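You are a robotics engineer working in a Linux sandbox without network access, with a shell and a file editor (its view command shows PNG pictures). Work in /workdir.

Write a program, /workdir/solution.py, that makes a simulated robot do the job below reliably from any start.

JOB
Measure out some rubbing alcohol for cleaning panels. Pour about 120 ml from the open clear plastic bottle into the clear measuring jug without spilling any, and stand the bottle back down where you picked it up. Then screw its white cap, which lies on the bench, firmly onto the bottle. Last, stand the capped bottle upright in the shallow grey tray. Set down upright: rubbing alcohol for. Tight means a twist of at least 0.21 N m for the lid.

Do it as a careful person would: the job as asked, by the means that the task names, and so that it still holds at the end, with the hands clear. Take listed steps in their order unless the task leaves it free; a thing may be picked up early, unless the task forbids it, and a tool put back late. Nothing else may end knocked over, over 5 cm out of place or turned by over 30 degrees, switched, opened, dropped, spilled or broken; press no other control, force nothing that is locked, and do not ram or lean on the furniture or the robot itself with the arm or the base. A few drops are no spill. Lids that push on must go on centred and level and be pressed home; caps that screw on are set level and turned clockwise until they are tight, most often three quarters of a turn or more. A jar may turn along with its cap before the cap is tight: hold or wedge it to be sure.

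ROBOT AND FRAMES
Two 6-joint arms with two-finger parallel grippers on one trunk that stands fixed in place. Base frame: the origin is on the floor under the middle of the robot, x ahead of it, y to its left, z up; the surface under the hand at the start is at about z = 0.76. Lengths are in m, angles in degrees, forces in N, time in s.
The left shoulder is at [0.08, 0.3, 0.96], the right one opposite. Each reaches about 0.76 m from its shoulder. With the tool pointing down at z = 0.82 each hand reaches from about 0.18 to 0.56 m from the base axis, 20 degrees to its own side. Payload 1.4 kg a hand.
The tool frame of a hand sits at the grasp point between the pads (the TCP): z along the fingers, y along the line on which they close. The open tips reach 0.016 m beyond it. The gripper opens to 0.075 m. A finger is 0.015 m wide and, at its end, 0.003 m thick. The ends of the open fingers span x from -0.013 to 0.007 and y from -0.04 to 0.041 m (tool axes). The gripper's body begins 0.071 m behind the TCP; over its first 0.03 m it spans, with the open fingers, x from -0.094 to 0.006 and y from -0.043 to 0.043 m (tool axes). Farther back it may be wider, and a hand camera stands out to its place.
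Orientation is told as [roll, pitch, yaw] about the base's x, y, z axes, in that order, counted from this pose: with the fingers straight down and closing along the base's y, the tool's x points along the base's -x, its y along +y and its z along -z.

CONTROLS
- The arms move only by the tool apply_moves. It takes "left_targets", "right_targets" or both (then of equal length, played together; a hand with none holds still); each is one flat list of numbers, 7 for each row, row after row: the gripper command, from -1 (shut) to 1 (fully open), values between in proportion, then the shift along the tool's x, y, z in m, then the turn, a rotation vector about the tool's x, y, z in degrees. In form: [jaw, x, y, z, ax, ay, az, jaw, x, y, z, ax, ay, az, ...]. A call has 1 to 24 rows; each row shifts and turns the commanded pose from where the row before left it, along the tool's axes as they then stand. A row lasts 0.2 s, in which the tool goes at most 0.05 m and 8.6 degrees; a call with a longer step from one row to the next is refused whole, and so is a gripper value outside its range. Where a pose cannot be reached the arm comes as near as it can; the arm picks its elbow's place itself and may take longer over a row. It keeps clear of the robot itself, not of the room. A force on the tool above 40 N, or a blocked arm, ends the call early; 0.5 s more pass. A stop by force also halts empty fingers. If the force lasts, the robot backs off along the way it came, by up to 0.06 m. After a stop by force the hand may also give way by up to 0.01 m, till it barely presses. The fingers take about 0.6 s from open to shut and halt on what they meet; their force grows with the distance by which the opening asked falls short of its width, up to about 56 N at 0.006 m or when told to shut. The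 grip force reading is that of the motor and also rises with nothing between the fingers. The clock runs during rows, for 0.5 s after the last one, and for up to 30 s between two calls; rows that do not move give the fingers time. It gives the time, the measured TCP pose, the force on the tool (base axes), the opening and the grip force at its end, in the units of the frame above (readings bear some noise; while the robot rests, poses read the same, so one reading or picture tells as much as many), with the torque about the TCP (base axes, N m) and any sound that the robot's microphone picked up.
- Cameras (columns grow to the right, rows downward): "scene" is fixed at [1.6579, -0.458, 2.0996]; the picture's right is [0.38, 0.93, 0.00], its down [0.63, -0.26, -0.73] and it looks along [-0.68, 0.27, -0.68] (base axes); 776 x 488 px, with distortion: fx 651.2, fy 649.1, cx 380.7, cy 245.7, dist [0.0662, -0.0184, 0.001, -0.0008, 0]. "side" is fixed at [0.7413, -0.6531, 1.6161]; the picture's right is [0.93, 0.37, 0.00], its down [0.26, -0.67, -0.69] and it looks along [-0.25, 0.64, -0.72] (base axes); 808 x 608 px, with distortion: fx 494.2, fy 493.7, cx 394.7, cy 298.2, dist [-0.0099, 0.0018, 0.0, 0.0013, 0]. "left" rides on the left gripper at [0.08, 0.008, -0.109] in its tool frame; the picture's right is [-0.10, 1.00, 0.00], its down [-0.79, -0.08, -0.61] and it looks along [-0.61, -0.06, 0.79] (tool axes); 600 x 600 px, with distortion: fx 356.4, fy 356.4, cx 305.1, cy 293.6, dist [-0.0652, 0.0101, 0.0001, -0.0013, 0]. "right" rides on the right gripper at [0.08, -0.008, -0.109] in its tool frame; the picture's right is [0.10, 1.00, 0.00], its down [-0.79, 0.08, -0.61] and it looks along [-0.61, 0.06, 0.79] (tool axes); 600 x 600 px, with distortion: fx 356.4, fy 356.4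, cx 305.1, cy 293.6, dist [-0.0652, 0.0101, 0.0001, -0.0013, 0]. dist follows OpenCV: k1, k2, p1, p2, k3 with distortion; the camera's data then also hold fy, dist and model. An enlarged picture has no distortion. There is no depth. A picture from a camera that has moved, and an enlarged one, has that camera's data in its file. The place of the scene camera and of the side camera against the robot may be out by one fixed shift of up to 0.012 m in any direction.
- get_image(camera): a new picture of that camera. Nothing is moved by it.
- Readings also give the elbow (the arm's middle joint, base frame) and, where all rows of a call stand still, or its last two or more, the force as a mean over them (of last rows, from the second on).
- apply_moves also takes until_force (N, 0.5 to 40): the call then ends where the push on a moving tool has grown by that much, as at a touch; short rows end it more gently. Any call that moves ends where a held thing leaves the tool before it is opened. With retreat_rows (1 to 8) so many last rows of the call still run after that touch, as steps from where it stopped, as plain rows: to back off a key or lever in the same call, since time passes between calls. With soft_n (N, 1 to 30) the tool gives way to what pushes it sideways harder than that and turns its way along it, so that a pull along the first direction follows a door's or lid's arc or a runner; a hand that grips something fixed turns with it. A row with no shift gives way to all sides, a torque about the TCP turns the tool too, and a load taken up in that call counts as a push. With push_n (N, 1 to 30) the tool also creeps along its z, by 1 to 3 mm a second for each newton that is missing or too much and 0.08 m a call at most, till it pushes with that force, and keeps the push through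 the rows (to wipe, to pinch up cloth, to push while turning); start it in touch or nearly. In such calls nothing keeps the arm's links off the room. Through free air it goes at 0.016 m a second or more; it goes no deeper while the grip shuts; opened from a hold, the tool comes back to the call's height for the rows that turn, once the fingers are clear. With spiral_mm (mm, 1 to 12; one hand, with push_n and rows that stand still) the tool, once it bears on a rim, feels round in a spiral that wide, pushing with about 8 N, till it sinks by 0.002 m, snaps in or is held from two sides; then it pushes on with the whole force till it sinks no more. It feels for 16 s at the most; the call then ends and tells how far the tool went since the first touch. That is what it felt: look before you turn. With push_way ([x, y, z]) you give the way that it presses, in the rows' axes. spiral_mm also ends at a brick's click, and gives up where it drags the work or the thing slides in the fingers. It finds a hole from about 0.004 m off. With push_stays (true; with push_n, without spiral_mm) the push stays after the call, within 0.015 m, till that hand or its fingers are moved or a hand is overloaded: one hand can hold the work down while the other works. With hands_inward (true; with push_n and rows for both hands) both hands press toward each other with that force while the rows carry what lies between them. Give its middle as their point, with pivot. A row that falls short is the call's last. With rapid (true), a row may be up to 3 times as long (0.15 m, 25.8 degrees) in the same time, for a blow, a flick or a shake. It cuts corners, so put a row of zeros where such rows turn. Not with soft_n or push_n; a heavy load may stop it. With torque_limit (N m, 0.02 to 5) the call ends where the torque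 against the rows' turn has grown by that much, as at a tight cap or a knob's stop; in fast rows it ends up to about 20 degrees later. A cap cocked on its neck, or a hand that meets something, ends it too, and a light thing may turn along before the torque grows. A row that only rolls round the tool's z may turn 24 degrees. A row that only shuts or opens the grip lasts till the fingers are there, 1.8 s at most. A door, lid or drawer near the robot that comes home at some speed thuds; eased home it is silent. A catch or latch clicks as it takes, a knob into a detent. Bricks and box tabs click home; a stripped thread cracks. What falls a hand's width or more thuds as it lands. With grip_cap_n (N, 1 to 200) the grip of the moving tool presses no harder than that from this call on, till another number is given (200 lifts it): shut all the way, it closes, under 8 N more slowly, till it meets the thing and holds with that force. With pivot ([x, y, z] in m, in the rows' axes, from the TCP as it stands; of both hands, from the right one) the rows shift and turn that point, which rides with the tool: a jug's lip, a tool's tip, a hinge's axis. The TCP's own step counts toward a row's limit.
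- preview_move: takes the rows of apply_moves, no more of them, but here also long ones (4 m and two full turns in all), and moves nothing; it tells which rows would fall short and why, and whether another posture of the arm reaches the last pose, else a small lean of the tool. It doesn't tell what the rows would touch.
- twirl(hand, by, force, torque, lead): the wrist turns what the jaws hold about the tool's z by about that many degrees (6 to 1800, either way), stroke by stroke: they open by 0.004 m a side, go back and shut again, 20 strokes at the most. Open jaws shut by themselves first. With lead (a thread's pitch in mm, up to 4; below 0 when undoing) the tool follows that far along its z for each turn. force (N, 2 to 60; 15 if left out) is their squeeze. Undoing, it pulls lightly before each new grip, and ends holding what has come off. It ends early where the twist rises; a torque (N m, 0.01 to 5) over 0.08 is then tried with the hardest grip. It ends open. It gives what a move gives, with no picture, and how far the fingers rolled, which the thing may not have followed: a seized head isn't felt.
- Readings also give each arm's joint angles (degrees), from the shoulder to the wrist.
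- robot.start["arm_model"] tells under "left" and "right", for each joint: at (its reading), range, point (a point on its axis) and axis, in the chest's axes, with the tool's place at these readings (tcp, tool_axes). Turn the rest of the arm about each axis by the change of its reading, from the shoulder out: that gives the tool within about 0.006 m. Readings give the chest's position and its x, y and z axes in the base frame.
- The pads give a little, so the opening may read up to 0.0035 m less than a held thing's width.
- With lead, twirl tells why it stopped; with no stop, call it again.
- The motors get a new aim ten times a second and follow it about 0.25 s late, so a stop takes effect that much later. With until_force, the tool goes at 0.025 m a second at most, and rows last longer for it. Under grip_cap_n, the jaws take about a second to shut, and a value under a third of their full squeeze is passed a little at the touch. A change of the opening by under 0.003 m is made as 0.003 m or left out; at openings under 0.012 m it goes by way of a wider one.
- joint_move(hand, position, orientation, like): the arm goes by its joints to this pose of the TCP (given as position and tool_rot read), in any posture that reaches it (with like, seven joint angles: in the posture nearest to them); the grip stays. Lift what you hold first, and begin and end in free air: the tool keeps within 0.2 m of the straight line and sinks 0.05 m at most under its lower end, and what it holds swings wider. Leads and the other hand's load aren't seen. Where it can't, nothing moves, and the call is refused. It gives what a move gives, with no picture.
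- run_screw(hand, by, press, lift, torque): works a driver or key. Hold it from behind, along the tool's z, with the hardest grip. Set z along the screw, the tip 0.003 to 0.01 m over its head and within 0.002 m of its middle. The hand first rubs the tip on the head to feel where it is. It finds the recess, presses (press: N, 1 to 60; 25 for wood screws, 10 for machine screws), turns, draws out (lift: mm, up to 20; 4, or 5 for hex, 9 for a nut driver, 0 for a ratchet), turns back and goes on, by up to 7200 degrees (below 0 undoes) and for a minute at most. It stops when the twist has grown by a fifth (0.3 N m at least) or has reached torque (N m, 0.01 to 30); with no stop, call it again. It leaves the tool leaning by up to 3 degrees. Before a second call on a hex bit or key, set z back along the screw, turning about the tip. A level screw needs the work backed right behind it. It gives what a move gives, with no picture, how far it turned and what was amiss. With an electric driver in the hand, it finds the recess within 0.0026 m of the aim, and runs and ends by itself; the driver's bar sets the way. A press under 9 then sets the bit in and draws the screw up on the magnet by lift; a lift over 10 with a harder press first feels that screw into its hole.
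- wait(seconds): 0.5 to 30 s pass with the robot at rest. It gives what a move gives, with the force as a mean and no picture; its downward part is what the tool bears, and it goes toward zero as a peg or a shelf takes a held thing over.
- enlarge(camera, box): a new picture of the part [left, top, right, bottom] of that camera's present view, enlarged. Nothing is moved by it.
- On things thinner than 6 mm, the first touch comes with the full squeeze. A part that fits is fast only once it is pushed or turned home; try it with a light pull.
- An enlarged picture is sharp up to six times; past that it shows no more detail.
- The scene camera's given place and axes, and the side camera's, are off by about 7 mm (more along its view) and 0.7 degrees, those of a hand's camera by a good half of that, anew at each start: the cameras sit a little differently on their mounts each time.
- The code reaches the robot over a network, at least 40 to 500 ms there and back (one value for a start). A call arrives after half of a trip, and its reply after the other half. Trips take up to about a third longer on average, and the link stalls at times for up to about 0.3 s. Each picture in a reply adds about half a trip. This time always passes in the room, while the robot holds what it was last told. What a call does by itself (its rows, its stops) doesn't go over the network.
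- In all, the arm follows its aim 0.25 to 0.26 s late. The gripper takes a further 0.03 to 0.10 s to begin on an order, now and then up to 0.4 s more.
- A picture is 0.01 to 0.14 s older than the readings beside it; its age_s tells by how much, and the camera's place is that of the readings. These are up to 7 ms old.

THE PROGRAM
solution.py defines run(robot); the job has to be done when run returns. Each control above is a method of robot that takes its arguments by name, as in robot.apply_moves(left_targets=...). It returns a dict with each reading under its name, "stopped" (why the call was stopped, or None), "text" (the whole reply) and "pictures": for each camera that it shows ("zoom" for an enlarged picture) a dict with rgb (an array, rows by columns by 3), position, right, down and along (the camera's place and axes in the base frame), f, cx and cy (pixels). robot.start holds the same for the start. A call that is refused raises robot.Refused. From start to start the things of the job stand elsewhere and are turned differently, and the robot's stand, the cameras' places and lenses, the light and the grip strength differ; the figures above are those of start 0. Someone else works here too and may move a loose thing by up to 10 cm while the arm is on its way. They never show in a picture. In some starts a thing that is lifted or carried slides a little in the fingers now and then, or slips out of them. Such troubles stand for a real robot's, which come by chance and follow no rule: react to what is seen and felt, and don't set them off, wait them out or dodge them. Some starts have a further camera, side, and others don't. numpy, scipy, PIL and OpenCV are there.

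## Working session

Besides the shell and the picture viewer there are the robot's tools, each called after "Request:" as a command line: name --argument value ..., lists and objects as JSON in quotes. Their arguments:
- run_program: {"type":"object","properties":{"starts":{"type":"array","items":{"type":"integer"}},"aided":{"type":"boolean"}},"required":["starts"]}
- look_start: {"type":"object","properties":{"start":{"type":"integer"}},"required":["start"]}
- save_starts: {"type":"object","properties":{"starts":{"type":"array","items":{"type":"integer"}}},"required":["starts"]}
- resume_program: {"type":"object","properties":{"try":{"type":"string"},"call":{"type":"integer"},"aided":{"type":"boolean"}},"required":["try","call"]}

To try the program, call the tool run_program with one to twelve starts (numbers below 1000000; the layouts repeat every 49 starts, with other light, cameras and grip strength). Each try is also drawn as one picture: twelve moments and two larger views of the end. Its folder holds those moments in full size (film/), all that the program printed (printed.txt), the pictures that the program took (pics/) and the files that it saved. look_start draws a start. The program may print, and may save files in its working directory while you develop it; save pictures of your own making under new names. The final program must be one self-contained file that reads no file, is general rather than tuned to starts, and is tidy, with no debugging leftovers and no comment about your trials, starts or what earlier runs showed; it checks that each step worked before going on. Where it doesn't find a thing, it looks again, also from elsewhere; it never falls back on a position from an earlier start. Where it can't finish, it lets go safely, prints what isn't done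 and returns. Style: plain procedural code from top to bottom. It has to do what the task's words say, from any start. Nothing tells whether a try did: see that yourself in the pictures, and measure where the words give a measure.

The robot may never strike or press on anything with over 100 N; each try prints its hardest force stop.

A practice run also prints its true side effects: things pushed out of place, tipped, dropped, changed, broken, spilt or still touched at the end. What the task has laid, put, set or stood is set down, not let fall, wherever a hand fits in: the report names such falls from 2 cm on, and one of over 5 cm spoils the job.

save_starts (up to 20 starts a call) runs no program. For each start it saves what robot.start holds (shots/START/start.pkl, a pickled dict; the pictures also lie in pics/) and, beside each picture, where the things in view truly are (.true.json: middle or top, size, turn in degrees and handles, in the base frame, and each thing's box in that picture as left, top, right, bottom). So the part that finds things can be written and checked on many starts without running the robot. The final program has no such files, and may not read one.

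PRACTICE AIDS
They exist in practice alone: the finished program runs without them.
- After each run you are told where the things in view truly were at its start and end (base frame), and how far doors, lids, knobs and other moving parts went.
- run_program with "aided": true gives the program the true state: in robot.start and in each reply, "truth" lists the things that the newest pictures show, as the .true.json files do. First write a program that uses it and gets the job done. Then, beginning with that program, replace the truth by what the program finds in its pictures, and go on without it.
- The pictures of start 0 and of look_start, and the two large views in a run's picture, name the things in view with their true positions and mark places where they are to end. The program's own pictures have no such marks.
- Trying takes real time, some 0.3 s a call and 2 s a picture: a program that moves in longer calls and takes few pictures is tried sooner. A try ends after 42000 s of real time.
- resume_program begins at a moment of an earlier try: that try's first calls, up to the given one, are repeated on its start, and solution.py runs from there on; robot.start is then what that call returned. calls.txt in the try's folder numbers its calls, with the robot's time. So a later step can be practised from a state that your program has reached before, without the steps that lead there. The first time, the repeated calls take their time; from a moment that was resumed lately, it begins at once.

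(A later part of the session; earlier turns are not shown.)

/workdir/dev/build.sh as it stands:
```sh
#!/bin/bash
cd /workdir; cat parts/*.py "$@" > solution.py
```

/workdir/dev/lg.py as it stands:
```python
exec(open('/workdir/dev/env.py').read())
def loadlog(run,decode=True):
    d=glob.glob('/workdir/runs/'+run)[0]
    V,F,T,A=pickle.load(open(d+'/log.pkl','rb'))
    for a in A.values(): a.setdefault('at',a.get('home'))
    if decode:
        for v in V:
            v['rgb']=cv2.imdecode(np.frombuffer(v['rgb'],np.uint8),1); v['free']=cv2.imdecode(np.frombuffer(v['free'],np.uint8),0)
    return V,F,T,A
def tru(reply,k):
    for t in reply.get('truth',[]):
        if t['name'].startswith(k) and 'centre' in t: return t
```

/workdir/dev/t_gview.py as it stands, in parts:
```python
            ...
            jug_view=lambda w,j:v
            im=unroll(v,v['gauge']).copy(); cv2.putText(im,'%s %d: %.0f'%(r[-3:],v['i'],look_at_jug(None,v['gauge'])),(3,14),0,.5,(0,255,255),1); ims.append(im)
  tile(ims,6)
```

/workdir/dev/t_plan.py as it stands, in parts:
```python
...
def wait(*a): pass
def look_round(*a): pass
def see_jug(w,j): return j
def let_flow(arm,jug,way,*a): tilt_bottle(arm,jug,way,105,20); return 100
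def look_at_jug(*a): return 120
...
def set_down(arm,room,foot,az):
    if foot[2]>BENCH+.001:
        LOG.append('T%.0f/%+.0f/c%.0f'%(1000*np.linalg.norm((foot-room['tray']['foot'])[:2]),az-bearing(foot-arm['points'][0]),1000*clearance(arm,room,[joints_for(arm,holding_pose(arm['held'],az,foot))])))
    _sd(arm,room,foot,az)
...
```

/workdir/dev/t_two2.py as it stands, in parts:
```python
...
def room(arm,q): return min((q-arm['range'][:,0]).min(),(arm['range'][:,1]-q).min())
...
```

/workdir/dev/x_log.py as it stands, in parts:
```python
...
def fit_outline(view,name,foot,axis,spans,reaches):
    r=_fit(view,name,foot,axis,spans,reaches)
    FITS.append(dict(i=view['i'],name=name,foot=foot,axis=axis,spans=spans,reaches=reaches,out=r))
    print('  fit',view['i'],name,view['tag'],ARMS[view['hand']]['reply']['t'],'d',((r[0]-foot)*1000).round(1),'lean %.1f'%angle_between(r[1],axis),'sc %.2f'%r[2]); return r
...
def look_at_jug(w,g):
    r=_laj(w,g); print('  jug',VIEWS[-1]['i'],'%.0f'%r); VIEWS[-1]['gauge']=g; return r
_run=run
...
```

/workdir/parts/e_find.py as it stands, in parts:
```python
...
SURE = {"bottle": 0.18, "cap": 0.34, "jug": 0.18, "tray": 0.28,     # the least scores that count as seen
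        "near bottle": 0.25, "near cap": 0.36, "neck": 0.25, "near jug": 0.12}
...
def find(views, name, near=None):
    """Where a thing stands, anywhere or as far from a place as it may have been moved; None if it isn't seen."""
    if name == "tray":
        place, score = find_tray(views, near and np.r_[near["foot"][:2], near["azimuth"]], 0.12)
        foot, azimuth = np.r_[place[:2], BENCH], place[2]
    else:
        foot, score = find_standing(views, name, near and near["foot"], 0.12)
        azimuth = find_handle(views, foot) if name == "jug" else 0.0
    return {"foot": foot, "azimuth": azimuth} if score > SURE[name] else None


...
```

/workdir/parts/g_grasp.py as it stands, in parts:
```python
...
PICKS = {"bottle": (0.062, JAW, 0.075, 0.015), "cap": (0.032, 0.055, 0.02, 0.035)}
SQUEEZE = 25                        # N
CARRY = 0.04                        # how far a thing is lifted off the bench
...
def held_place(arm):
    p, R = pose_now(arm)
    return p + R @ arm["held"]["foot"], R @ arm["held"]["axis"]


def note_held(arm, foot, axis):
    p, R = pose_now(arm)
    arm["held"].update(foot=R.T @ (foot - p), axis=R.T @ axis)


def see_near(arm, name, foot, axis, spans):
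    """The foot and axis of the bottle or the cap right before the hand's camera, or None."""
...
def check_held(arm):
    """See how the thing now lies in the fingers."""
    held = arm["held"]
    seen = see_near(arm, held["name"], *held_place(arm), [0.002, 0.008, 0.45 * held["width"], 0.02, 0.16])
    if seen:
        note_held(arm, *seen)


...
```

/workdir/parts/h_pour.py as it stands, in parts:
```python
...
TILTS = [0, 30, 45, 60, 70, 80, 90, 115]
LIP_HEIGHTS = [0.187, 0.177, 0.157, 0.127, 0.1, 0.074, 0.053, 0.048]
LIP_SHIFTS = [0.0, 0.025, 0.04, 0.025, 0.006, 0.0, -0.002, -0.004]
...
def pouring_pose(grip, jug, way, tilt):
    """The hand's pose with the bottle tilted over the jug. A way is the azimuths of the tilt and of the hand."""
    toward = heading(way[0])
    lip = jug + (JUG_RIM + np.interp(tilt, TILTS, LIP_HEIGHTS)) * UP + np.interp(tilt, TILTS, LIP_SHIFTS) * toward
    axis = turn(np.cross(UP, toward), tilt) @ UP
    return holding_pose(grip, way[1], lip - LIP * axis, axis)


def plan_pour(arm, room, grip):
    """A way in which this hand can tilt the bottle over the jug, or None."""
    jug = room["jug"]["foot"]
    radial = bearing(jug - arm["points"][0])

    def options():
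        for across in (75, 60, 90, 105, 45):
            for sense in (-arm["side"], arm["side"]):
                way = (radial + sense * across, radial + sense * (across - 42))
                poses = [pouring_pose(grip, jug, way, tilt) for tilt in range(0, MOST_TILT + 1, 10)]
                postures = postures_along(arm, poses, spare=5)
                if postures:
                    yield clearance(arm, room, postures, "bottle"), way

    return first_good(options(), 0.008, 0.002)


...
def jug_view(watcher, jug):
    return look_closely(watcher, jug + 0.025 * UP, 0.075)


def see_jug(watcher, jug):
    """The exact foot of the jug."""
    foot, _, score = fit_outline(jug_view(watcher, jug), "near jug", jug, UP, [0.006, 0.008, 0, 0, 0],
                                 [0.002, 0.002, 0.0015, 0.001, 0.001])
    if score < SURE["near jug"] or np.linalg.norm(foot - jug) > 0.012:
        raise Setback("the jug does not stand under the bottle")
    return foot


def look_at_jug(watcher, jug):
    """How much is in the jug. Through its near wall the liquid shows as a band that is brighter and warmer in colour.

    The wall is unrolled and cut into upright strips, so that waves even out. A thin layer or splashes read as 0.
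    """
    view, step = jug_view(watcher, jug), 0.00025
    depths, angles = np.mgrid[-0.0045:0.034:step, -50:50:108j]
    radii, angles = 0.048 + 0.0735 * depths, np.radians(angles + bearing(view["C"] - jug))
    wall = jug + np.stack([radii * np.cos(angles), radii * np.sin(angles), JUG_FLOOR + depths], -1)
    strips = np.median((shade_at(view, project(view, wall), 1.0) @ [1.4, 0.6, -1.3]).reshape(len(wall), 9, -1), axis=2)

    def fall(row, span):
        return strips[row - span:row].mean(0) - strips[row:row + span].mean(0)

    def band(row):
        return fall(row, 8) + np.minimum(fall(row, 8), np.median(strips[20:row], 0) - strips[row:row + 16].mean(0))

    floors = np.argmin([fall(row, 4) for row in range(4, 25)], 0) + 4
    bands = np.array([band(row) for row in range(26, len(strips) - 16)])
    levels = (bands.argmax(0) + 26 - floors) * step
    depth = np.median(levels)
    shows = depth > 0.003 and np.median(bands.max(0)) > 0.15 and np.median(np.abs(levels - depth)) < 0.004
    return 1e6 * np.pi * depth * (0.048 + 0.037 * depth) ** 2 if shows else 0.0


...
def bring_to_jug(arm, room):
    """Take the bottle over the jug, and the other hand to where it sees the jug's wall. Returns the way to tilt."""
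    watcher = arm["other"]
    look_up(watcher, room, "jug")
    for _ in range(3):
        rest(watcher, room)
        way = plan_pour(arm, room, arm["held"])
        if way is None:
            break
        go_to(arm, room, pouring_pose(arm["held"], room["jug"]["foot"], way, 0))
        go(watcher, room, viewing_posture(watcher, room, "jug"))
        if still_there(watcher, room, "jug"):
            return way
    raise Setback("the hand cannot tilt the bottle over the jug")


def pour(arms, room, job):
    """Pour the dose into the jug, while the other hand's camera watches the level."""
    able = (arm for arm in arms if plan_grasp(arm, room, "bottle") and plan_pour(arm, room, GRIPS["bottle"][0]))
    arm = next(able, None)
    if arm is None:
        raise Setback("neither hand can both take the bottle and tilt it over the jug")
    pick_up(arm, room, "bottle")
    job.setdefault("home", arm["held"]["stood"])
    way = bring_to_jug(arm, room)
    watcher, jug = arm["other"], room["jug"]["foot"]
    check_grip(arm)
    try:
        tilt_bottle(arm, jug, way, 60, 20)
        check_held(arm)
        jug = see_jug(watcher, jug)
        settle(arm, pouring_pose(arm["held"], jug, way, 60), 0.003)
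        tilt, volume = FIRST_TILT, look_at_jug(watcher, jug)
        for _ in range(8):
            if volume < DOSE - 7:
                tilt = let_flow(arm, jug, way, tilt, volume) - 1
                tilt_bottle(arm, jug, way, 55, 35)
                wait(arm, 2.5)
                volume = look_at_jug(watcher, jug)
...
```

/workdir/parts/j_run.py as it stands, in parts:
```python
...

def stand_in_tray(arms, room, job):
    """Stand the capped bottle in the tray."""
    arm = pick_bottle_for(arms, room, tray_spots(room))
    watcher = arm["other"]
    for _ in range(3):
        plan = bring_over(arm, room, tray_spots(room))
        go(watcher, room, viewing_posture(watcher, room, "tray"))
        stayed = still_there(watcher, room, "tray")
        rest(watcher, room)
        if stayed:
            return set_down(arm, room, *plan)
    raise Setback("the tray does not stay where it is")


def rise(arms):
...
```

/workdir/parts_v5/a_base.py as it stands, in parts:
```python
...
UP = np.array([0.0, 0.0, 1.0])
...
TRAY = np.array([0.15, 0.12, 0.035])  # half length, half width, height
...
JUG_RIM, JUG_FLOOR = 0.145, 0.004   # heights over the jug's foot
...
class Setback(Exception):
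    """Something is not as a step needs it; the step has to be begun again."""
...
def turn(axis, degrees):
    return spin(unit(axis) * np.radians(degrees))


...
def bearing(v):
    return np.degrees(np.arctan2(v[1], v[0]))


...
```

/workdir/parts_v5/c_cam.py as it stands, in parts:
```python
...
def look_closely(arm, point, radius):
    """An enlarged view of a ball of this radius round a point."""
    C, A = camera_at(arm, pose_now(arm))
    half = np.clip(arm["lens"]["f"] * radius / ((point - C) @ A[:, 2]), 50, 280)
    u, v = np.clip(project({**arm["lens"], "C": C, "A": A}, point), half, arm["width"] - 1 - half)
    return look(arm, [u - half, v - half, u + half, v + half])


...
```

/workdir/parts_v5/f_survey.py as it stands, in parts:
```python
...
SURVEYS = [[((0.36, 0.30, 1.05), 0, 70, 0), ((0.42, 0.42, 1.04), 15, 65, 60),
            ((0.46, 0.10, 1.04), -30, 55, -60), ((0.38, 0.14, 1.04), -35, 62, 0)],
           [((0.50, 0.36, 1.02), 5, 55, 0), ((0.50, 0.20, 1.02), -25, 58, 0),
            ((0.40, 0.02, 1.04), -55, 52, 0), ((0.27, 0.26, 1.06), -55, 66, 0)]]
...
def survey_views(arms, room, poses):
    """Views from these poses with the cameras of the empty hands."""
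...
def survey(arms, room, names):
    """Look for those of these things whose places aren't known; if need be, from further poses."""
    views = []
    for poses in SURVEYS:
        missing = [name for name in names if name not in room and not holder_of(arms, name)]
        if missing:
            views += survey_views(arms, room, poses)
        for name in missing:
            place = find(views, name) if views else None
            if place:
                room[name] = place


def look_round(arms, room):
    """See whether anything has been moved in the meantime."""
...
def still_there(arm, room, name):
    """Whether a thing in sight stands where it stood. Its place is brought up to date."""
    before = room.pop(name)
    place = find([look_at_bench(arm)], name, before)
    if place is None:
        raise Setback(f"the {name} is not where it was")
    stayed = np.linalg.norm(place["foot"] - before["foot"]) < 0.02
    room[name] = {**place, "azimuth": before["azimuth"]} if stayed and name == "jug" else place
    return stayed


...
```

```bash
cd /workdir && python3 - <<'EOF'
def sub(f,a,b,n=1):
    s=open(f).read(); assert s.count(a)==n,(f,a,s.count(a)); open(f,'w').write(s.replace(a,b))
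f='parts/f_survey.py'
sub(f,'''    """Whether a thing in sight stands where it stood. Its place is brought up to date."""
''','''    """Whether a thing in sight stands where it stood. Its place is brought up to date.

    The jug keeps its surveyed place, which is the better one for the pouring hand, and notes where this camera sees it.
    """
''')
sub(f,'''room[name] = {**place, "azimuth": before["azimuth"]} if stayed''','''room[name] = {**before, "seen": place["foot"]} if stayed''')
f='parts/h_pour.py'
sub(f,'''    lip = jug + (JUG_RIM + np.interp(tilt, TILTS, LIP_HEIGHTS)) * UP + np.interp(tilt, TILTS, LIP_SHIFTS) * toward''',
'''    lip = jug["foot"] + (JUG_RIM + np.interp(tilt, TILTS, LIP_HEIGHTS)) * UP + np.interp(tilt, TILTS, LIP_SHIFTS) * toward''')
sub(f,'''    jug = room["jug"]["foot"]
    radial = bearing(jug - arm["points"][0])''','''    jug = room["jug"]
    radial = bearing(jug["foot"] - arm["points"][0])''')
sub(f,'''    return look_closely(watcher, jug + 0.025 * UP, 0.075)''','''    return look_closely(watcher, jug["seen"] + 0.025 * UP, 0.075)''')
sub(f,'''    """The exact foot of the jug."""
    foot, _, score = fit_outline(jug_view(watcher, jug), "near jug", jug, UP, [0.006, 0.008, 0, 0, 0],
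                                 [0.002, 0.002, 0.0015, 0.001, 0.001])
    if score < SURE["near jug"] or np.linalg.norm(foot - jug) > 0.012:
        raise Setback("the jug does not stand under the bottle")
    return foot
''','''    """Note exactly where the watching hand's camera sees the jug's foot."""
    foot, _, score = fit_outline(jug_view(watcher, jug), "near jug", jug["seen"], UP, [0.006, 0.008, 0, 0, 0],
                                 [0.002, 0.002, 0.0015, 0.001, 0.001])
    if score < SURE["near jug"] or np.linalg.norm(foot - jug["seen"]) > 0.015:
        raise Setback("the jug does not stand under the bottle")
    jug["seen"] = foot
''')
sub(f,'''bearing(view["C"] - jug))
    wall = jug + np''','''bearing(view["C"] - jug["seen"]))
    wall = jug["seen"] + np''')
sub(f,'''pouring_pose(arm["held"], room["jug"]["foot"], way, 0)''','''pouring_pose(arm["held"], room["jug"], way, 0)''')
sub(f,'''arm["other"], room["jug"]["foot"]''','''arm["other"], room["jug"]''')
sub(f,'''        jug = see_jug(watcher, jug)''','''        see_jug(watcher, jug)''')
f='parts/g_grasp.py'
sub(f,'''    held = arm["held"]
    seen = see_near(arm, held["name"], *held_place(arm), [0.002, 0.008, 0.45 * held["width"], 0.02, 0.16])
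    if seen:
        note_held(arm, *seen)
''','''    name, (foot, axis) = arm["held"]["name"], held_place(arm)
    seen = see_near(arm, name, foot, axis, [0.002, 0.008, 0.6 * SLIDES[name], 0.02, 0.16])
    if seen and np.linalg.norm(seen[0] - foot) < SLIDES[name]:
        note_held(arm, *seen)
''')
sub(f,'''SQUEEZE = 25 ''','''SLIDES = {"bottle": 0.048, "cap": 0.012}    # how far each may slide in the fingers and still be held
SQUEEZE = 25 ''')
sub('dev/x_log.py',"VIEWS[-1]['gauge']=g;","VIEWS[-1]['gauge']=g['seen'];")
sub('dev/t_gview.py',"look_at_jug(None,v['gauge'])","look_at_jug(None,{'seen':v['gauge']})")
EOF
cat dev/x_dry.py; dev/build.sh; python3 dev/lint.py; python3 dev/t_plan.py 3 | cut -c1-200; python3 dev/t_gview.py 038_start343; sed -n '/^def jug_view/,$p' parts/h_pour.py | head -120
```

```text
DRY=[0]
def let_flow(arm,jug,way,tilt,volume):
    tilt_bottle(arm,jug,way,66,16); DRY[0]=120; return 66
_wet=look_at_jug
def look_at_jug(w,g): return _wet(w,g)*0+DRY[0]
unused in stand_in_tray job
undefined []
lines 1654 long []
3 [Lb] Sl (0.46,0.08) d58 a110 2s [Rb] [Lc] [Rb] l:screw_/6 [Rb] T40/+30/c19 e96 10s
def jug_view(watcher, jug):
    return look_closely(watcher, jug["seen"] + 0.025 * UP, 0.075)


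def see_jug(watcher, jug):
    """Note exactly where the watching hand's camera sees the jug's foot."""
    foot, _, score = fit_outline(jug_view(watcher, jug), "near jug", jug["seen"], UP, [0.006, 0.008, 0, 0, 0],
                                 [0.002, 0.002, 0.0015, 0.001, 0.001])
    if score < SURE["near jug"] or np.linalg.norm(foot - jug["seen"]) > 0.015:
        raise Setback("the jug does not stand under the bottle")
    jug["seen"] = foot


def look_at_jug(watcher, jug):
    """How much is in the jug. Through its near wall the liquid shows as a band that is brighter and warmer in colour.

    The wall is unrolled and cut into upright strips, so that waves even out. A thin layer or splashes read as 0.
    """
    view, step = jug_view(watcher, jug), 0.00025
    depths, angles = np.mgrid[-0.0045:0.034:step, -50:50:108j]
    radii, angles = 0.048 + 0.0735 * depths, np.radians(angles + bearing(view["C"] - jug["seen"]))
    wall = jug["seen"] + np.stack([radii * np.cos(angles), radii * np.sin(angles), JUG_FLOOR + depths], -1)
    strips = np.median((shade_at(view, project(view, wall), 1.0) @ [1.4, 0.6, -1.3]).reshape(len(wall), 9, -1), axis=2)

    def fall(row, span):
        return strips[row - span:row].mean(0) - strips[row:row + span].mean(0)

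    def band(row):
        return fall(row, 8) + np.minimum(fall(row, 8), np.median(strips[20:row], 0) - strips[row:row + 16].mean(0))

    floors = np.argmin([fall(row, 4) for row in range(4, 25)], 0) + 4
    bands = np.array([band(row) for row in range(26, len(strips) - 16)])
    levels = (bands.argmax(0) + 26 - floors) * step
    depth = np.median(levels)
    shows = depth > 0.003 and np.median(bands.max(0)) > 0.15 and np.median(np.abs(levels - depth)) < 0.004
    return 1e6 * np.pi * depth * (0.048 + 0.037 * depth) ** 2 if shows else 0.0


def let_flow(arm, jug, way, tilt, volume):
    """Tilt the bottle on, ever more slowly, until the dose is about to be in the jug. Returns the last tilt.

    While splashes hide the level, it is reckoned from the tilt.
    """
    clock, rate, reckoned = arm["reply"]["t"], 0.0, volume
    tilt_bottle(arm, jug, way, tilt, 16)
    while tilt < MOST_TILT:
        passed, clock = min(arm["reply"]["t"] - clock, 2.5), arm["reply"]["t"]
        seen = look_at_jug(arm["other"], jug)
        gain = np.clip(seen - volume, 0, 30 * passed)
        volume, rate, reckoned = volume + gain, (rate + gain / passed) / 2, seen or reckoned
        if max(reckoned, volume + 1.3 * rate * passed) > DOSE - 2:
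            break
        step = min(passed * (DOSE + 20 - volume) / 105, MOST_TILT - tilt)
        tilt, reckoned = tilt + step, reckoned + YIELD * step
        tilt_bottle(arm, jug, way, tilt, 13)
    return tilt


def bring_to_jug(arm, room):
    """Take the bottle over the jug, and the other hand to where it sees the jug's wall. Returns the way to tilt."""
    watcher = arm["other"]
    look_up(watcher, room, "jug")
    for _ in range(3):
        rest(watcher, room)
        way = plan_pour(arm, room, arm["held"])
        if way is None:
            break
        go_to(arm, room, pouring_pose(arm["held"], room["jug"], way, 0))
        go(watcher, room, viewing_posture(watcher, room, "jug"))
        if still_there(watcher, room, "jug"):
            return way
    raise Setback("the hand cannot tilt the bottle over the jug")


def pour(arms, room, job):
    """Pour the dose into the jug, while the other hand's camera watches the level."""
    able = (arm for arm in arms if plan_grasp(arm, room, "bottle") and plan_pour(arm, room, GRIPS["bottle"][0]))
    arm = next(able, None)
    if arm is None:
        raise Setback("neither hand can both take the bottle and tilt it over the jug")
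    pick_up(arm, room, "bottle")
    job.setdefault("home", arm["held"]["stood"])
    way = bring_to_jug(arm, room)
    watcher, jug = arm["other"], room["jug"]
    check_grip(arm)
    try:
        tilt_bottle(arm, jug, way, 60, 20)
        check_held(arm)
        see_jug(watcher, jug)
        settle(arm, pouring_pose(arm["held"], jug, way, 60), 0.003)
        tilt, volume = FIRST_TILT, look_at_jug(watcher, jug)
        for _ in range(8):
            if volume < DOSE - 7:
                tilt = let_flow(arm, jug, way, tilt, volume) - 1
                tilt_bottle(arm, jug, way, 55, 35)
                wait(arm, 2.5)
                volume = look_at_jug(watcher, jug)
    finally:
        if arm["held"]:
            tilt_bottle(arm, jug, way, 0, 25)
            wait(arm, 1.5)
    if volume < DOSE - 12:
        raise Setback(f"only about {volume:.0f} ml have come out of the bottle")
    print(f"About {volume:.0f} ml are in the jug.")


def stand_back(arms, room, job):
    """Stand the bottle where it was picked up."""
    for arm in arms:
        if arm["held"] is None:
            rest(arm, room)
    carry_bottle(arms, room, job["home"])
```

```bash
cd /workdir && grep -h -E '^While' runs/0[23]*/log.txt runs/019*/log.txt 2>/dev/null | sed 's/While [^:]*: //' | sort | uniq -c | sort -rn | cut -c1-150; grep -B3 -A6 'SLID 84.0' runs/024_start113/log.txt | cut -c1-170; echo; grep -B3 -A5 'SLID 94.8' runs/024_start117/log.txt | cut -c1-170
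```

```text
     19 the cap or the bottle's neck is not where the hand expects it.
      9 the left arm does not get where it is sent.
      8 the cap does not stand where the hand expects it.
      8 the bottle does not stand where the hand expects it.
      7 the right hand cannot back out.
      7 the left hand cannot back out.
      3 the cap does not sit level on the neck.
      3 the bottle slipped out of the fingers.
      2 the cap does not go onto the neck.
      2 the bottle is nowhere to be seen.
      1 the tray is not where it was.
      1 the tray does not stay where it is.
      1 the right arm does not get where it is sent.
      1 the jug is nowhere to be seen.
      1 the cap is nowhere to be seen.
      1 the cap does not stand yet.
      1 stopped in row 4 (right hand): the held thing left the tool; the commanded pose is now the measured one.
      1 stopped in row 11 (left hand): the force on the tool passed its limit at 40 N (the readings are from after the stop); the commanded pose is no
      1 stopped in row 10 (right hand): the force on the tool passed its limit at 40 N (the readings are from after the stop); the commanded pose is n
      1 stopped in row 1 (left hand): the arm was blocked (hand on something outside); the commanded pose is now the measured one.
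      1 it found no way there; nothing moved.
set_jaw l t 78.8 (94) 0.000 p [0.5311 0.0684 0.8311] R[0.529 0.07  0.839]/0/25 L[0.43  0.02  0.768]/0/-90 gap 0.0582 20.8
take_hold l t 78.8 (94)  R[0.529 0.07  0.839]/0/25 L[0.43  0.02  0.768]/0/-90 gap 0.0582 20.8
  STOP 84.0 ['command', 'play', 'follow', 'move'] stopped in row 4 (left hand): the held thing left the tool; the commanded pose is now the measured one
  SLID 84.0 rub [68.  0.  5.] ['command', 'play', 'follow', 'move']
While pouring 120 ml into the jug: the bottle slipped out of the fingers.
set_jaw l t 86.2 (104) 0.075 p [0.5415 0.0653 0.894 ] R[0.527 0.073 0.839]/0/19 L[0.43  0.02  0.768]/0/-90 gap 0.075 0.0
back_out l t 88.7 (106)  R[0.527 0.073 0.839]/0/19 L[0.43  0.02  0.768]/0/-90 gap 0.075 0.1
set_jaw r t 94.7 (111) 0.075 p [ 0.3181 -0.3599  1.079 ] R[0.527 0.073 0.839]/0/19 gap 0.075 0.0
regroup l t 95.9 (111)  R[0.527 0.073 0.839]/0/19 gap 0.075 0.0
  find bottle 8 [0.5268 0.0726 0.76  ] err [-0. -0.] 

  fit 11 near bottle see_near<check_held<pick_up<pour 90.5 d [ 2.5 -4.8  0.5] lean 3.4 sc 0.39
pick_up l t 90.5 (108)  R[ 0.461 -0.27   0.853]/2/-148 L[ 0.38  -0.08   0.768]/0/-90 gap 0.0582 22.8
  STOP 94.8 ['command', 'play', 'go', 'go_to'] stopped in row 5 (left hand): the held thing left the tool; the commanded pose is now the measured one
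  SLID 94.8 rub [102.   3.  46.] ['command', 'play', 'go', 'go_to']
While pouring 120 ml into the jug: the bottle slipped out of the fingers.
set_jaw l t 96.8 (193) 0.075 p [ 0.4619 -0.2712  0.9433] R[ 0.462 -0.268  0.839]/1/-148 L[ 0.38  -0.08   0.768]/0/-90 gap 0.0745 0.1
back_out l t 99.3 (251)  R[ 0.462 -0.268  0.839]/1/-143 L[ 0.38  -0.08   0.768]/0/-90 gap 0.0745 0.1
set_jaw r t 108.6 (475) 0.075 p [ 0.3176 -0.3569  1.0807] R[ 0.46  -0.268  0.839]/1/-125 L[ 0.38  -0.08   0.768]/0/-90 gap 0.075 0.1
regroup l t 109.8 (505)  R[ 0.463 -0.27   0.839]/1/-123 L[ 0.38  -0.08   0.768]/0/-90 gap 0.0745 0.0
```

```bash
cd /workdir && dev/build.sh dev/x_log.py
```

```text
(no output)
```

Request:
run_program --starts '[300,303,307,308]' --aided true

```text
start 300: the program ran to its end; ended at 495 s after 280 calls; force stops 0; side effects: none; picture: runs/039_start300/film.png
truly, at the start (base frame, m): rubbing alcohol bottle middle [0.497, -0.152, 0.839], turned 45.0 degrees; measuring jug middle [0.459, 0.148, 0.832], turned -109.0 degrees; tray for finished work top [0.377, -0.449, 0.764], turned -162.0 degrees; tray for finished work middle [0.377, -0.449, 0.777], turned -162.0 degrees; press plug middle [0.615, -0.3, 0.814], turned -180.0 degrees; lid middle [0.38, -0.08, 0.768], turned -90.0 degrees; tongs arm middle [0.704, 0.518, 0.767], turned to 0.0 degrees (shut -6.0, open 0.0); bamboo tongs middle [0.71, 0.527, 0.767], turned 147.0 degrees; dog transfer middle [0.804, 0.298, 0.887], its own corners [[0.689, 0.38, 0.89], [0.776, 0.159, 0.887], [0.919, 0.215, 0.887], [0.833, 0.436, 0.887]], 100% lying open; press cord middle [0.688, -0.016, 0.855]; long non-stick sheet middle [0.82, 0.288, 0.862], its own corners [[0.616, 0.48, 0.764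], [0.616, 0.096, 0.764], [1.083, 0.096, 0.886], [1.083, 0.48, 0.884]], 85% lying open; short non-stick sheet middle [0.842, 0.261, 0.874], its own corners [[0.669, 0.453, 0.78], [0.669, 0.069, 0.78], [1.086, 0.069, 0.886], [1.086, 0.453, 0.886]], 86% lying open
truly, at the end (base frame, m): rubbing alcohol bottle middle [0.377, -0.403, 0.843], turned -51.0 degrees; measuring jug middle [0.459, 0.148, 0.832], turned -109.0 degrees; tray for finished work top [0.377, -0.449, 0.764], turned -162.0 degrees; lid middle [0.377, -0.403, 0.917], turned -163.0 degrees; tray for finished work middle [0.377, -0.449, 0.777], turned -162.0 degrees; press plug middle [0.615, -0.3, 0.814], turned -180.0 degrees
truly, parts that move: tongs arm turns from -6 (shut) to 0 (open) degrees: 0 at the start, 0 to 0 on the way, 0 at the end; breaker reset button slides from 0 (shut) to 4 (open) mm: -0 at the start, -0 to -0 on the way, -0 at the end
About 117 ml are in the jug.
The job is done.

start 303: the program ran to its end; ended at 457 s after 258 calls; force stops 0; side effects: none; picture: runs/039_start303/film.png
truly, at the start (base frame, m): rubbing alcohol bottle middle [0.486, 0.154, 0.839], turned -128.0 degrees; measuring jug middle [0.518, 0.451, 0.832], turned 68.0 degrees; tray for finished work top [0.361, -0.264, 0.764], turned -79.0 degrees; tray for finished work middle [0.361, -0.264, 0.777], turned -79.0 degrees; press plug middle [0.615, -0.2, 0.814], turned -180.0 degrees; lid middle [0.38, 0.02, 0.768], turned -90.0 degrees; press cord middle [0.688, 0.084, 0.855]; dog transfer middle [0.804, 0.398, 0.887], its own corners [[0.689, 0.48, 0.89], [0.776, 0.259, 0.887], [0.919, 0.315, 0.887], [0.833, 0.536, 0.887]], 100% lying open; sponge middle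 [0.6, -0.66, 0.776]; long non-stick sheet middle [0.82, 0.388, 0.862], its own corners [[0.616, 0.58, 0.764], [0.616, 0.196, 0.764], [1.083, 0.196, 0.886], [1.083, 0.58, 0.884]], 85% lying open; torn paper scrap middle [0.769, 0.104, 0.76], its own corners [[0.698, 0.128, 0.76], [0.721, 0.064, 0.76], [0.833, 0.094, 0.76], [0.828, 0.132, 0.76]], 100% lying open; short non-stick sheet middle [0.842, 0.361, 0.874], its own corners [[0.669, 0.553, 0.78], [0.669, 0.169, 0.78], [1.086, 0.169, 0.886], [1.086, 0.553, 0.886]], 86% lying open
truly, at the end (base frame, m): rubbing alcohol bottle middle [0.407, -0.265, 0.843], turned 118.0 degrees; measuring jug middle [0.518, 0.451, 0.832], turned 68.0 degrees; tray for finished work top [0.361, -0.264, 0.764], turned -79.0 degrees; lid middle [0.407, -0.265, 0.918], turned -86.0 degrees; tray for finished work middle [0.361, -0.264, 0.777], turned -79.0 degrees; press plug middle [0.615, -0.2, 0.814], turned -180.0 degrees
truly, parts that move: tongs arm turns from -6 (shut) to 0 (open) degrees: 0 at the start, 0 to 0 on the way, 0 at the end; breaker reset button slides from 0 (shut) to 4 (open) mm: -0 at the start, -0 to -0 on the way, -0 at the end
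About 117 ml are in the jug.
The job is done.

start 307: the program ran to its end; ended at 536 s after 281 calls; force stops 0; side effects: none; picture: runs/039_start307/film.png
truly, at the start (base frame, m): rubbing alcohol bottle middle [0.492, -0.114, 0.839], turned -44.0 degrees; measuring jug middle [0.49, 0.197, 0.832], turned -114.0 degrees; tray for finished work top [0.497, -0.443, 0.764], turned 179.0 degrees; tray for finished work middle [0.497, -0.443, 0.777], turned 179.0 degrees; press plug middle [0.665, -0.2, 0.814], turned -180.0 degrees; lid middle [0.43, 0.02, 0.768], turned -90.0 degrees; press cord middle [0.738, 0.084, 0.855]
truly, at the end (base frame, m): rubbing alcohol bottle middle [0.528, -0.464, 0.843], turned -107.0 degrees; measuring jug middle [0.49, 0.197, 0.832], turned -114.0 degrees; tray for finished work top [0.497, -0.443, 0.764], turned 179.0 degrees; lid middle [0.528, -0.464, 0.917], turned -62.0 degrees; tray for finished work middle [0.497, -0.443, 0.777], turned 179.0 degrees
truly, parts that move: breaker reset button slides from 0 (shut) to 4 (open) mm: -0 at the start, -0 to -0 on the way, -0 at the end
About 121 ml are in the jug.
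The job is done.

start 308: the program ran to its end; ended at 495 s after 278 calls; force stops 0; side effects: none; picture: runs/039_start308/film.png
truly, at the start (base frame, m): rubbing alcohol bottle middle [0.502, 0.031, 0.839], turned 28.0 degrees; measuring jug middle [0.432, 0.286, 0.832], turned 147.0 degrees; tray for finished work top [0.47, -0.324, 0.764], turned -93.0 degrees; tray for finished work middle [0.47, -0.324, 0.777], turned -93.0 degrees; press plug middle [0.665, -0.25, 0.814], turned -180.0 degrees; lid middle [0.43, -0.03, 0.768], turned -90.0 degrees
truly, at the end (base frame, m): rubbing alcohol bottle middle [0.506, -0.327, 0.843], turned -63.0 degrees; measuring jug middle [0.432, 0.286, 0.832], turned 147.0 degrees; tray for finished work top [0.47, -0.324, 0.764], turned -93.0 degrees; lid middle [0.506, -0.327, 0.918], turned -84.0 degrees; tray for finished work middle [0.47, -0.324, 0.777], turned -93.0 degrees; press plug middle [0.665, -0.25, 0.814], turned -180.0 degrees
truly, parts that move: tongs arm turns from -6 (shut) to 0 (open) degrees: 0 at the start, 0 to 0 on the way, 0 at the end
About 117 ml are in the jug.
The job is done.
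```

```bash
cd /workdir; python3 dev/sum.py '039_*'; python3 - <<'EOF'
def sub(f,a,b,n=1):
    s=open(f).read(); assert s.count(a)==n,(f,a,s.count(a)); open(f,'w').write(s.replace(a,b))
sub('parts/e_find.py','''None if it isn't seen."""
    if name == "tray":''','''None if it isn't seen."""
    if not views:
        return None
    if name == "tray":''')
sub('parts/f_survey.py',"place = find(views, name) if views else None","place = find(views, name)",2)
sub('parts/j_run.py','''def stand_in_tray(arms, room, job):''','''def check_in_tray(arm, room):
    """Make sure that the tray lies round the bottle."""
    tray = room["tray"] = find(survey_views([arm], room, SURVEYS[0]), "tray", room["tray"]) or room["tray"]
    offset = (room["bottle"]["foot"] - tray["foot"]) @ turn(UP, tray["azimuth"])
    if np.any(np.abs(offset[:2]) > TRAY[:2] - 0.025):
        raise Setback("the bottle does not stand in the tray")


def stand_in_tray(arms, room, job):''')
sub('parts/j_run.py','''            return set_down(arm, room, *plan)
''','''            set_down(arm, room, *plan)
            check_in_tray(arm, room)
            return
''')
sub('dev/t_plan.py',"def look_round(*a): pass\n","def look_round(*a): pass\ndef check_in_tray(*a): pass\n")
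EOF
dev/build.sh; python3 dev/lint.py; python3 dev/t_plan.py 3 | cut -c1-200; dev/build.sh dev/x_log.py
```

```text
039_start300 back 2 mm ......!! seat tries 1 lows tle 0.37 jug 0.39 cap 0.50 eck 0.49 find err<=15 none 0 |  SLID 227.9 rub [ 2. -0. -4.] 
039_start303 back 3 mm ......!! seat tries 1 lows tle 0.41 jug 0.45 cap 0.49 eck 0.40 find err<=8 none 0 |  SLID 428.1 rub [ 1. 7. -2.] 
039_start307 back 2 mm ......!! seat tries 1 lows tle 0.36 jug 0.38 cap 0.58 eck 0.37 find err<=9 none 0 | 
039_start308 back 2 mm ......!! seat tries 1 lows tle 0.42 jug 0.50 cap 0.56 eck 0.45 find err<=7 none 0 | 
unused in stand_in_tray job
undefined []
lines 1666 long []
3 [Lb] Sl (0.46,0.08) d58 a110 2s [Rb] [Lc] [Rb] l:screw_/6 [Rb] T40/+30/c19 e96 9s
```

Request:
run_program --starts '[310,311,314,317]' --aided true

```text
start 310: the program ran to its end; ended at 417 s after 269 calls; force stops 0; side effects: none; picture: runs/040_start310/film.png
truly, at the start (base frame, m): rubbing alcohol bottle middle [0.492, 0.151, 0.839], turned -9.0 degrees; measuring jug middle [0.503, 0.317, 0.832], turned -179.0 degrees; tray for finished work top [0.464, -0.375, 0.764], turned 83.0 degrees; tray for finished work middle [0.464, -0.375, 0.777], turned 83.0 degrees; lid middle [0.48, -0.08, 0.768], turned -90.0 degrees; press plug middle [0.715, -0.3, 0.814], turned -180.0 degrees
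truly, at the end (base frame, m): rubbing alcohol bottle middle [0.501, -0.394, 0.843], turned -141.0 degrees; measuring jug middle [0.503, 0.317, 0.832], turned -179.0 degrees; tray for finished work top [0.464, -0.375, 0.764], turned 83.0 degrees; lid middle [0.501, -0.394, 0.918], turned -100.0 degrees; tray for finished work middle [0.464, -0.375, 0.777], turned 83.0 degrees
truly, parts that move: tongs arm turns from -6 (shut) to 0 (open) degrees: 0 at the start, 0 to 0 on the way, 0 at the end
About 117 ml are in the jug.
The job is done.

start 311: the program ran to its end; ended at 552 s after 292 calls; force stops 0; side effects: none; picture: runs/040_start311/film.png
truly, at the start (base frame, m): rubbing alcohol bottle middle [0.537, -0.017, 0.839], turned 38.0 degrees; measuring jug middle [0.476, 0.232, 0.832], turned 102.0 degrees; tray for finished work top [0.419, -0.294, 0.764], turned -72.0 degrees; tray for finished work middle [0.419, -0.294, 0.777], turned -72.0 degrees; press plug middle [0.665, -0.25, 0.814], turned -180.0 degrees; lid middle [0.43, -0.03, 0.768], turned -90.0 degrees
truly, at the end (base frame, m): rubbing alcohol bottle middle [0.46, -0.295, 0.843], turned 16.0 degrees; measuring jug middle [0.476, 0.232, 0.832], turned 102.0 degrees; tray for finished work top [0.419, -0.294, 0.764], turned -72.0 degrees; lid middle [0.46, -0.295, 0.918], turned -110.0 degrees; tray for finished work middle [0.419, -0.294, 0.777], turned -72.0 degrees; press plug middle [0.665, -0.25, 0.814], turned -180.0 degrees
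truly, parts that move: tongs arm turns from -6 (shut) to 0 (open) degrees: 0 at the start, 0 to 0 on the way, 0 at the end; breaker reset button slides from 0 (shut) to 4 (open) mm: -0 at the start, -0 to -0 on the way, -0 at the end
About 119 ml are in the jug.
The job is done.

start 314: the program ran to its end; ended at 555 s after 344 calls; force stops 0; side effects: none; picture: runs/040_start314/film.png
truly, at the start (base frame, m): rubbing alcohol bottle middle [0.505, -0.194, 0.839], turned 109.0 degrees; measuring jug middle [0.453, 0.156, 0.832], turned -154.0 degrees; tray for finished work top [0.453, -0.572, 0.764], turned 79.0 degrees; tray for finished work middle [0.453, -0.572, 0.777], turned 79.0 degrees; lid middle [0.48, -0.03, 0.768], turned -90.0 degrees; press plug middle [0.715, -0.25, 0.814], turned -180.0 degrees
truly, at the end (base frame, m): rubbing alcohol bottle middle [0.412, -0.575, 0.843], turned 18.0 degrees; measuring jug middle [0.453, 0.156, 0.832], turned -154.0 degrees; tray for finished work top [0.453, -0.572, 0.764], turned 79.0 degrees; lid middle [0.412, -0.575, 0.918], turned -122.0 degrees; tray for finished work middle [0.453, -0.572, 0.777], turned 79.0 degrees
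While pouring 120 ml into the jug: the bottle has slid down in the fingers.
About 117 ml are in the jug.
The job is done.

start 317: the program ran to its end; ended at 483 s after 281 calls; force stops 0; side effects: none; picture: runs/040_start317/film.png
truly, at the start (base frame, m): rubbing alcohol bottle middle [0.553, -0.007, 0.839], turned 42.0 degrees; measuring jug middle [0.428, 0.215, 0.832], turned -93.0 degrees; tray for finished work top [0.437, -0.5, 0.764], turned -90.0 degrees; tray for finished work middle [0.437, -0.5, 0.777], turned -90.0 degrees; press plug middle [0.665, -0.25, 0.814], turned -180.0 degrees; lid middle [0.43, -0.03, 0.768], turned -90.0 degrees; press cord middle [0.738, 0.034, 0.855]
truly, at the end (base frame, m): rubbing alcohol bottle middle [0.413, -0.503, 0.843], turned 15.0 degrees; measuring jug middle [0.428, 0.215, 0.832], turned -93.0 degrees; tray for finished work top [0.437, -0.5, 0.764], turned -90.0 degrees; lid middle [0.413, -0.503, 0.918], turned -51.0 degrees; tray for finished work middle [0.437, -0.5, 0.777], turned -90.0 degrees; press plug middle [0.665, -0.25, 0.814], turned -180.0 degrees
truly, parts that move: tongs arm turns from -6 (shut) to 0 (open) degrees: 0 at the start, 0 to 0 on the way, 0 at the end; breaker reset button slides from 0 (shut) to 4 (open) mm: -0 at the start, -0 to -0 on the way, -0 at the end
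About 119 ml are in the jug.
The job is done.
```

```bash
cd /workdir; python3 dev/sum.py '040_*'; grep -B9 -A14 '^While' runs/040_start314/log.txt | sed 's/  */ /g' | cut -c1-170; for s in 310 311 314 317; do grep 'find tray' runs/040_start$s/log.txt | tail -1; done
```

```text
040_start310 back 1 mm ......!! seat tries 1 lows tle 0.38 jug 0.46 cap 0.54 eck 0.45 find err<=11 none 0 | 
040_start311 back 2 mm ......!! seat tries 1 lows tle 0.36 jug 0.36 cap 0.55 eck 0.45 find err<=9 none 0 |  SLID 87.2 rub [ 2. 1. -4.] 
040_start314 back 4 mm ......!! seat tries 1 lows tle 0.31 jug 0.41 cap 0.53 eck 0.47 find err<=8 none 0 |  SLID 61.9 rub [35. -1. 8.]   SLID 129.3 rub [ 3. -2. -4.]   SLID 161.9 rub [ 6. 2. -2.]   SLID 195.7 rub [ 6. 3. -3.] 
040_start317 back 3 mm ......!! seat tries 1 lows tle 0.28 jug 0.47 cap 0.57 eck 0.52 find err<=8 none 0 |  SLID 75.2 rub [-2. 3. 2.]   SLID 432.4 rub [5. 0. 3.] 
 find tray 8 [ 0.4533 -0.5734 0.76 ] err [ 0. -1.] 
 find bottle 1 [ 0.5052 -0.1875 0.76 ] err [0. 6.] moved 4
set_jaw l t 44.4 (73) 0.075 p [0.4801 0.1371 1.0236] R[ 0.505 -0.194 0.839]/0/109 L[ 0.48 -0.03 0.768]/0/-90 gap 0.0752 0.1
 fit 9 near bottle see_near<see_standing<take_hold<pick_up 49.8 d [-2.1 -5.6 -1.7] lean 0.0 sc 0.50
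 fit 10 near bottle see_near<see_standing<take_hold<pick_up 54.3 d [ 0.6 -0.6 -0.5] lean 0.0 sc 0.51
set_jaw l t 58.0 (95) 0.000 p [ 0.5075 -0.1996 0.8303] R[ 0.505 -0.194 0.839]/0/109 L[ 0.48 -0.03 0.768]/0/-90 gap 0.0584 20.8
take_hold l t 58.0 (95) R[ 0.505 -0.194 0.839]/0/109 L[ 0.48 -0.03 0.768]/0/-90 gap 0.0584 20.8
 SLID 61.9 rub [35. -1. 8.] ['command', 'play', 'follow', 'move']
 fit 11 near bottle see_near<check_held<check_grip<pick_up 61.9 d [ 0.6 3.2 -35.9] lean 2.6 sc 0.31
While pouring 120 ml into the jug: the bottle has slid down in the fingers.
set_jaw r t 64.0 (119) 0.075 p [ 0.318 -0.3579 1.0814] R[ 0.497 -0.186 0.84 ]/2/111 L[ 0.48 -0.03 0.768]/0/-90 gap 0.0752 0.0
bring_over l t 67.4 (127) [ 0.5036 -0.1937 0.76 ] az -48 R[ 0.502 -0.195 0.88 ]/1/111 L[ 0.48 -0.03 0.768]/0/-90 gap 0.0576 21.9
 fit 12 near bottle see_near<check_held<set_down<regroup 67.4 d [-0.9 0.5 -0.3] lean 0.5 sc 0.37
unload l t 76.0 (150) foot [ 0.5017 -0.194 0.7584] R[ 0.503 -0.194 0.839]/1/111 L[ 0.48 -0.03 0.768]/0/-90 gap 0.0576 21.7
unload l t 76.8 (152) foot [ 0.5009 -0.1952 0.7579] R[ 0.503 -0.194 0.839]/1/111 L[ 0.48 -0.03 0.768]/0/-90 gap 0.0572 21.9
unload l t 77.7 (154) foot [ 0.5007 -0.1957 0.7589] R[ 0.503 -0.194 0.839]/1/111 L[ 0.48 -0.03 0.768]/0/-90 gap 0.0572 21.2
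set_jaw l t 80.1 (159) 0.075 p [ 0.5098 -0.2045 0.8671] R[ 0.501 -0.193 0.839]/0/111 L[ 0.48 -0.03 0.768]/0/-90 gap 0.0752 0.1
back_out l t 82.2 (161) R[ 0.501 -0.193 0.839]/0/111 L[ 0.48 -0.03 0.768]/0/-90 gap 0.0752 0.1
 fit 13 near bottle see_near<see_standing<let_go<set_down 82.2 d [-0.1 2.9 -0.9] lean 0.0 sc 0.51
set_down l t 89.4 (172) R[ 0.501 -0.193 0.839]/0/111 gap 0.0752 0.0
regroup l t 89.4 (172) R[ 0.501 -0.193 0.839]/0/111 gap 0.0752 0.0
 find bottle 1 [ 0.5022 -0.1851 0.76 ] err [1. 8.] moved 8
set_jaw l t 95.2 (181) 0.075 p [0.4802 0.1406 1.0294] R[ 0.501 -0.193 0.839]/0/111 L[ 0.48 -0.03 0.768]/0/-90 gap 0.0752 0.0
 fit 15 near bottle see_near<see_standing<take_hold<pick_up 100.6 d [ 0.1 -5.7 -1.5] lean 0.0 sc 0.51
  find tray 4 [ 0.466  -0.3741  0.76  ] err [2. 1.] moved 5
  find tray 4 [ 0.4195 -0.2954  0.76  ] err [ 1. -1.] moved 5
  find tray 4 [ 0.4562 -0.5706  0.76  ] err [3. 1.] moved 5
  find tray 4 [ 0.4391 -0.4998  0.76  ] err [2. 0.] moved 7
```

```bash
cd /workdir && dev/build.sh && python3 dev/lint.py; wc -l solution.py; cat dev/build.sh; ls runs | tail -8
```

```text
unused in stand_in_tray job
undefined []
lines 1666 long []
1666 solution.py
#!/bin/bash
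cd /workdir; cat parts/*.py "$@" > solution.py
039_start300
039_start303
039_start307
039_start308
040_start310
040_start311
040_start314
040_start317
```

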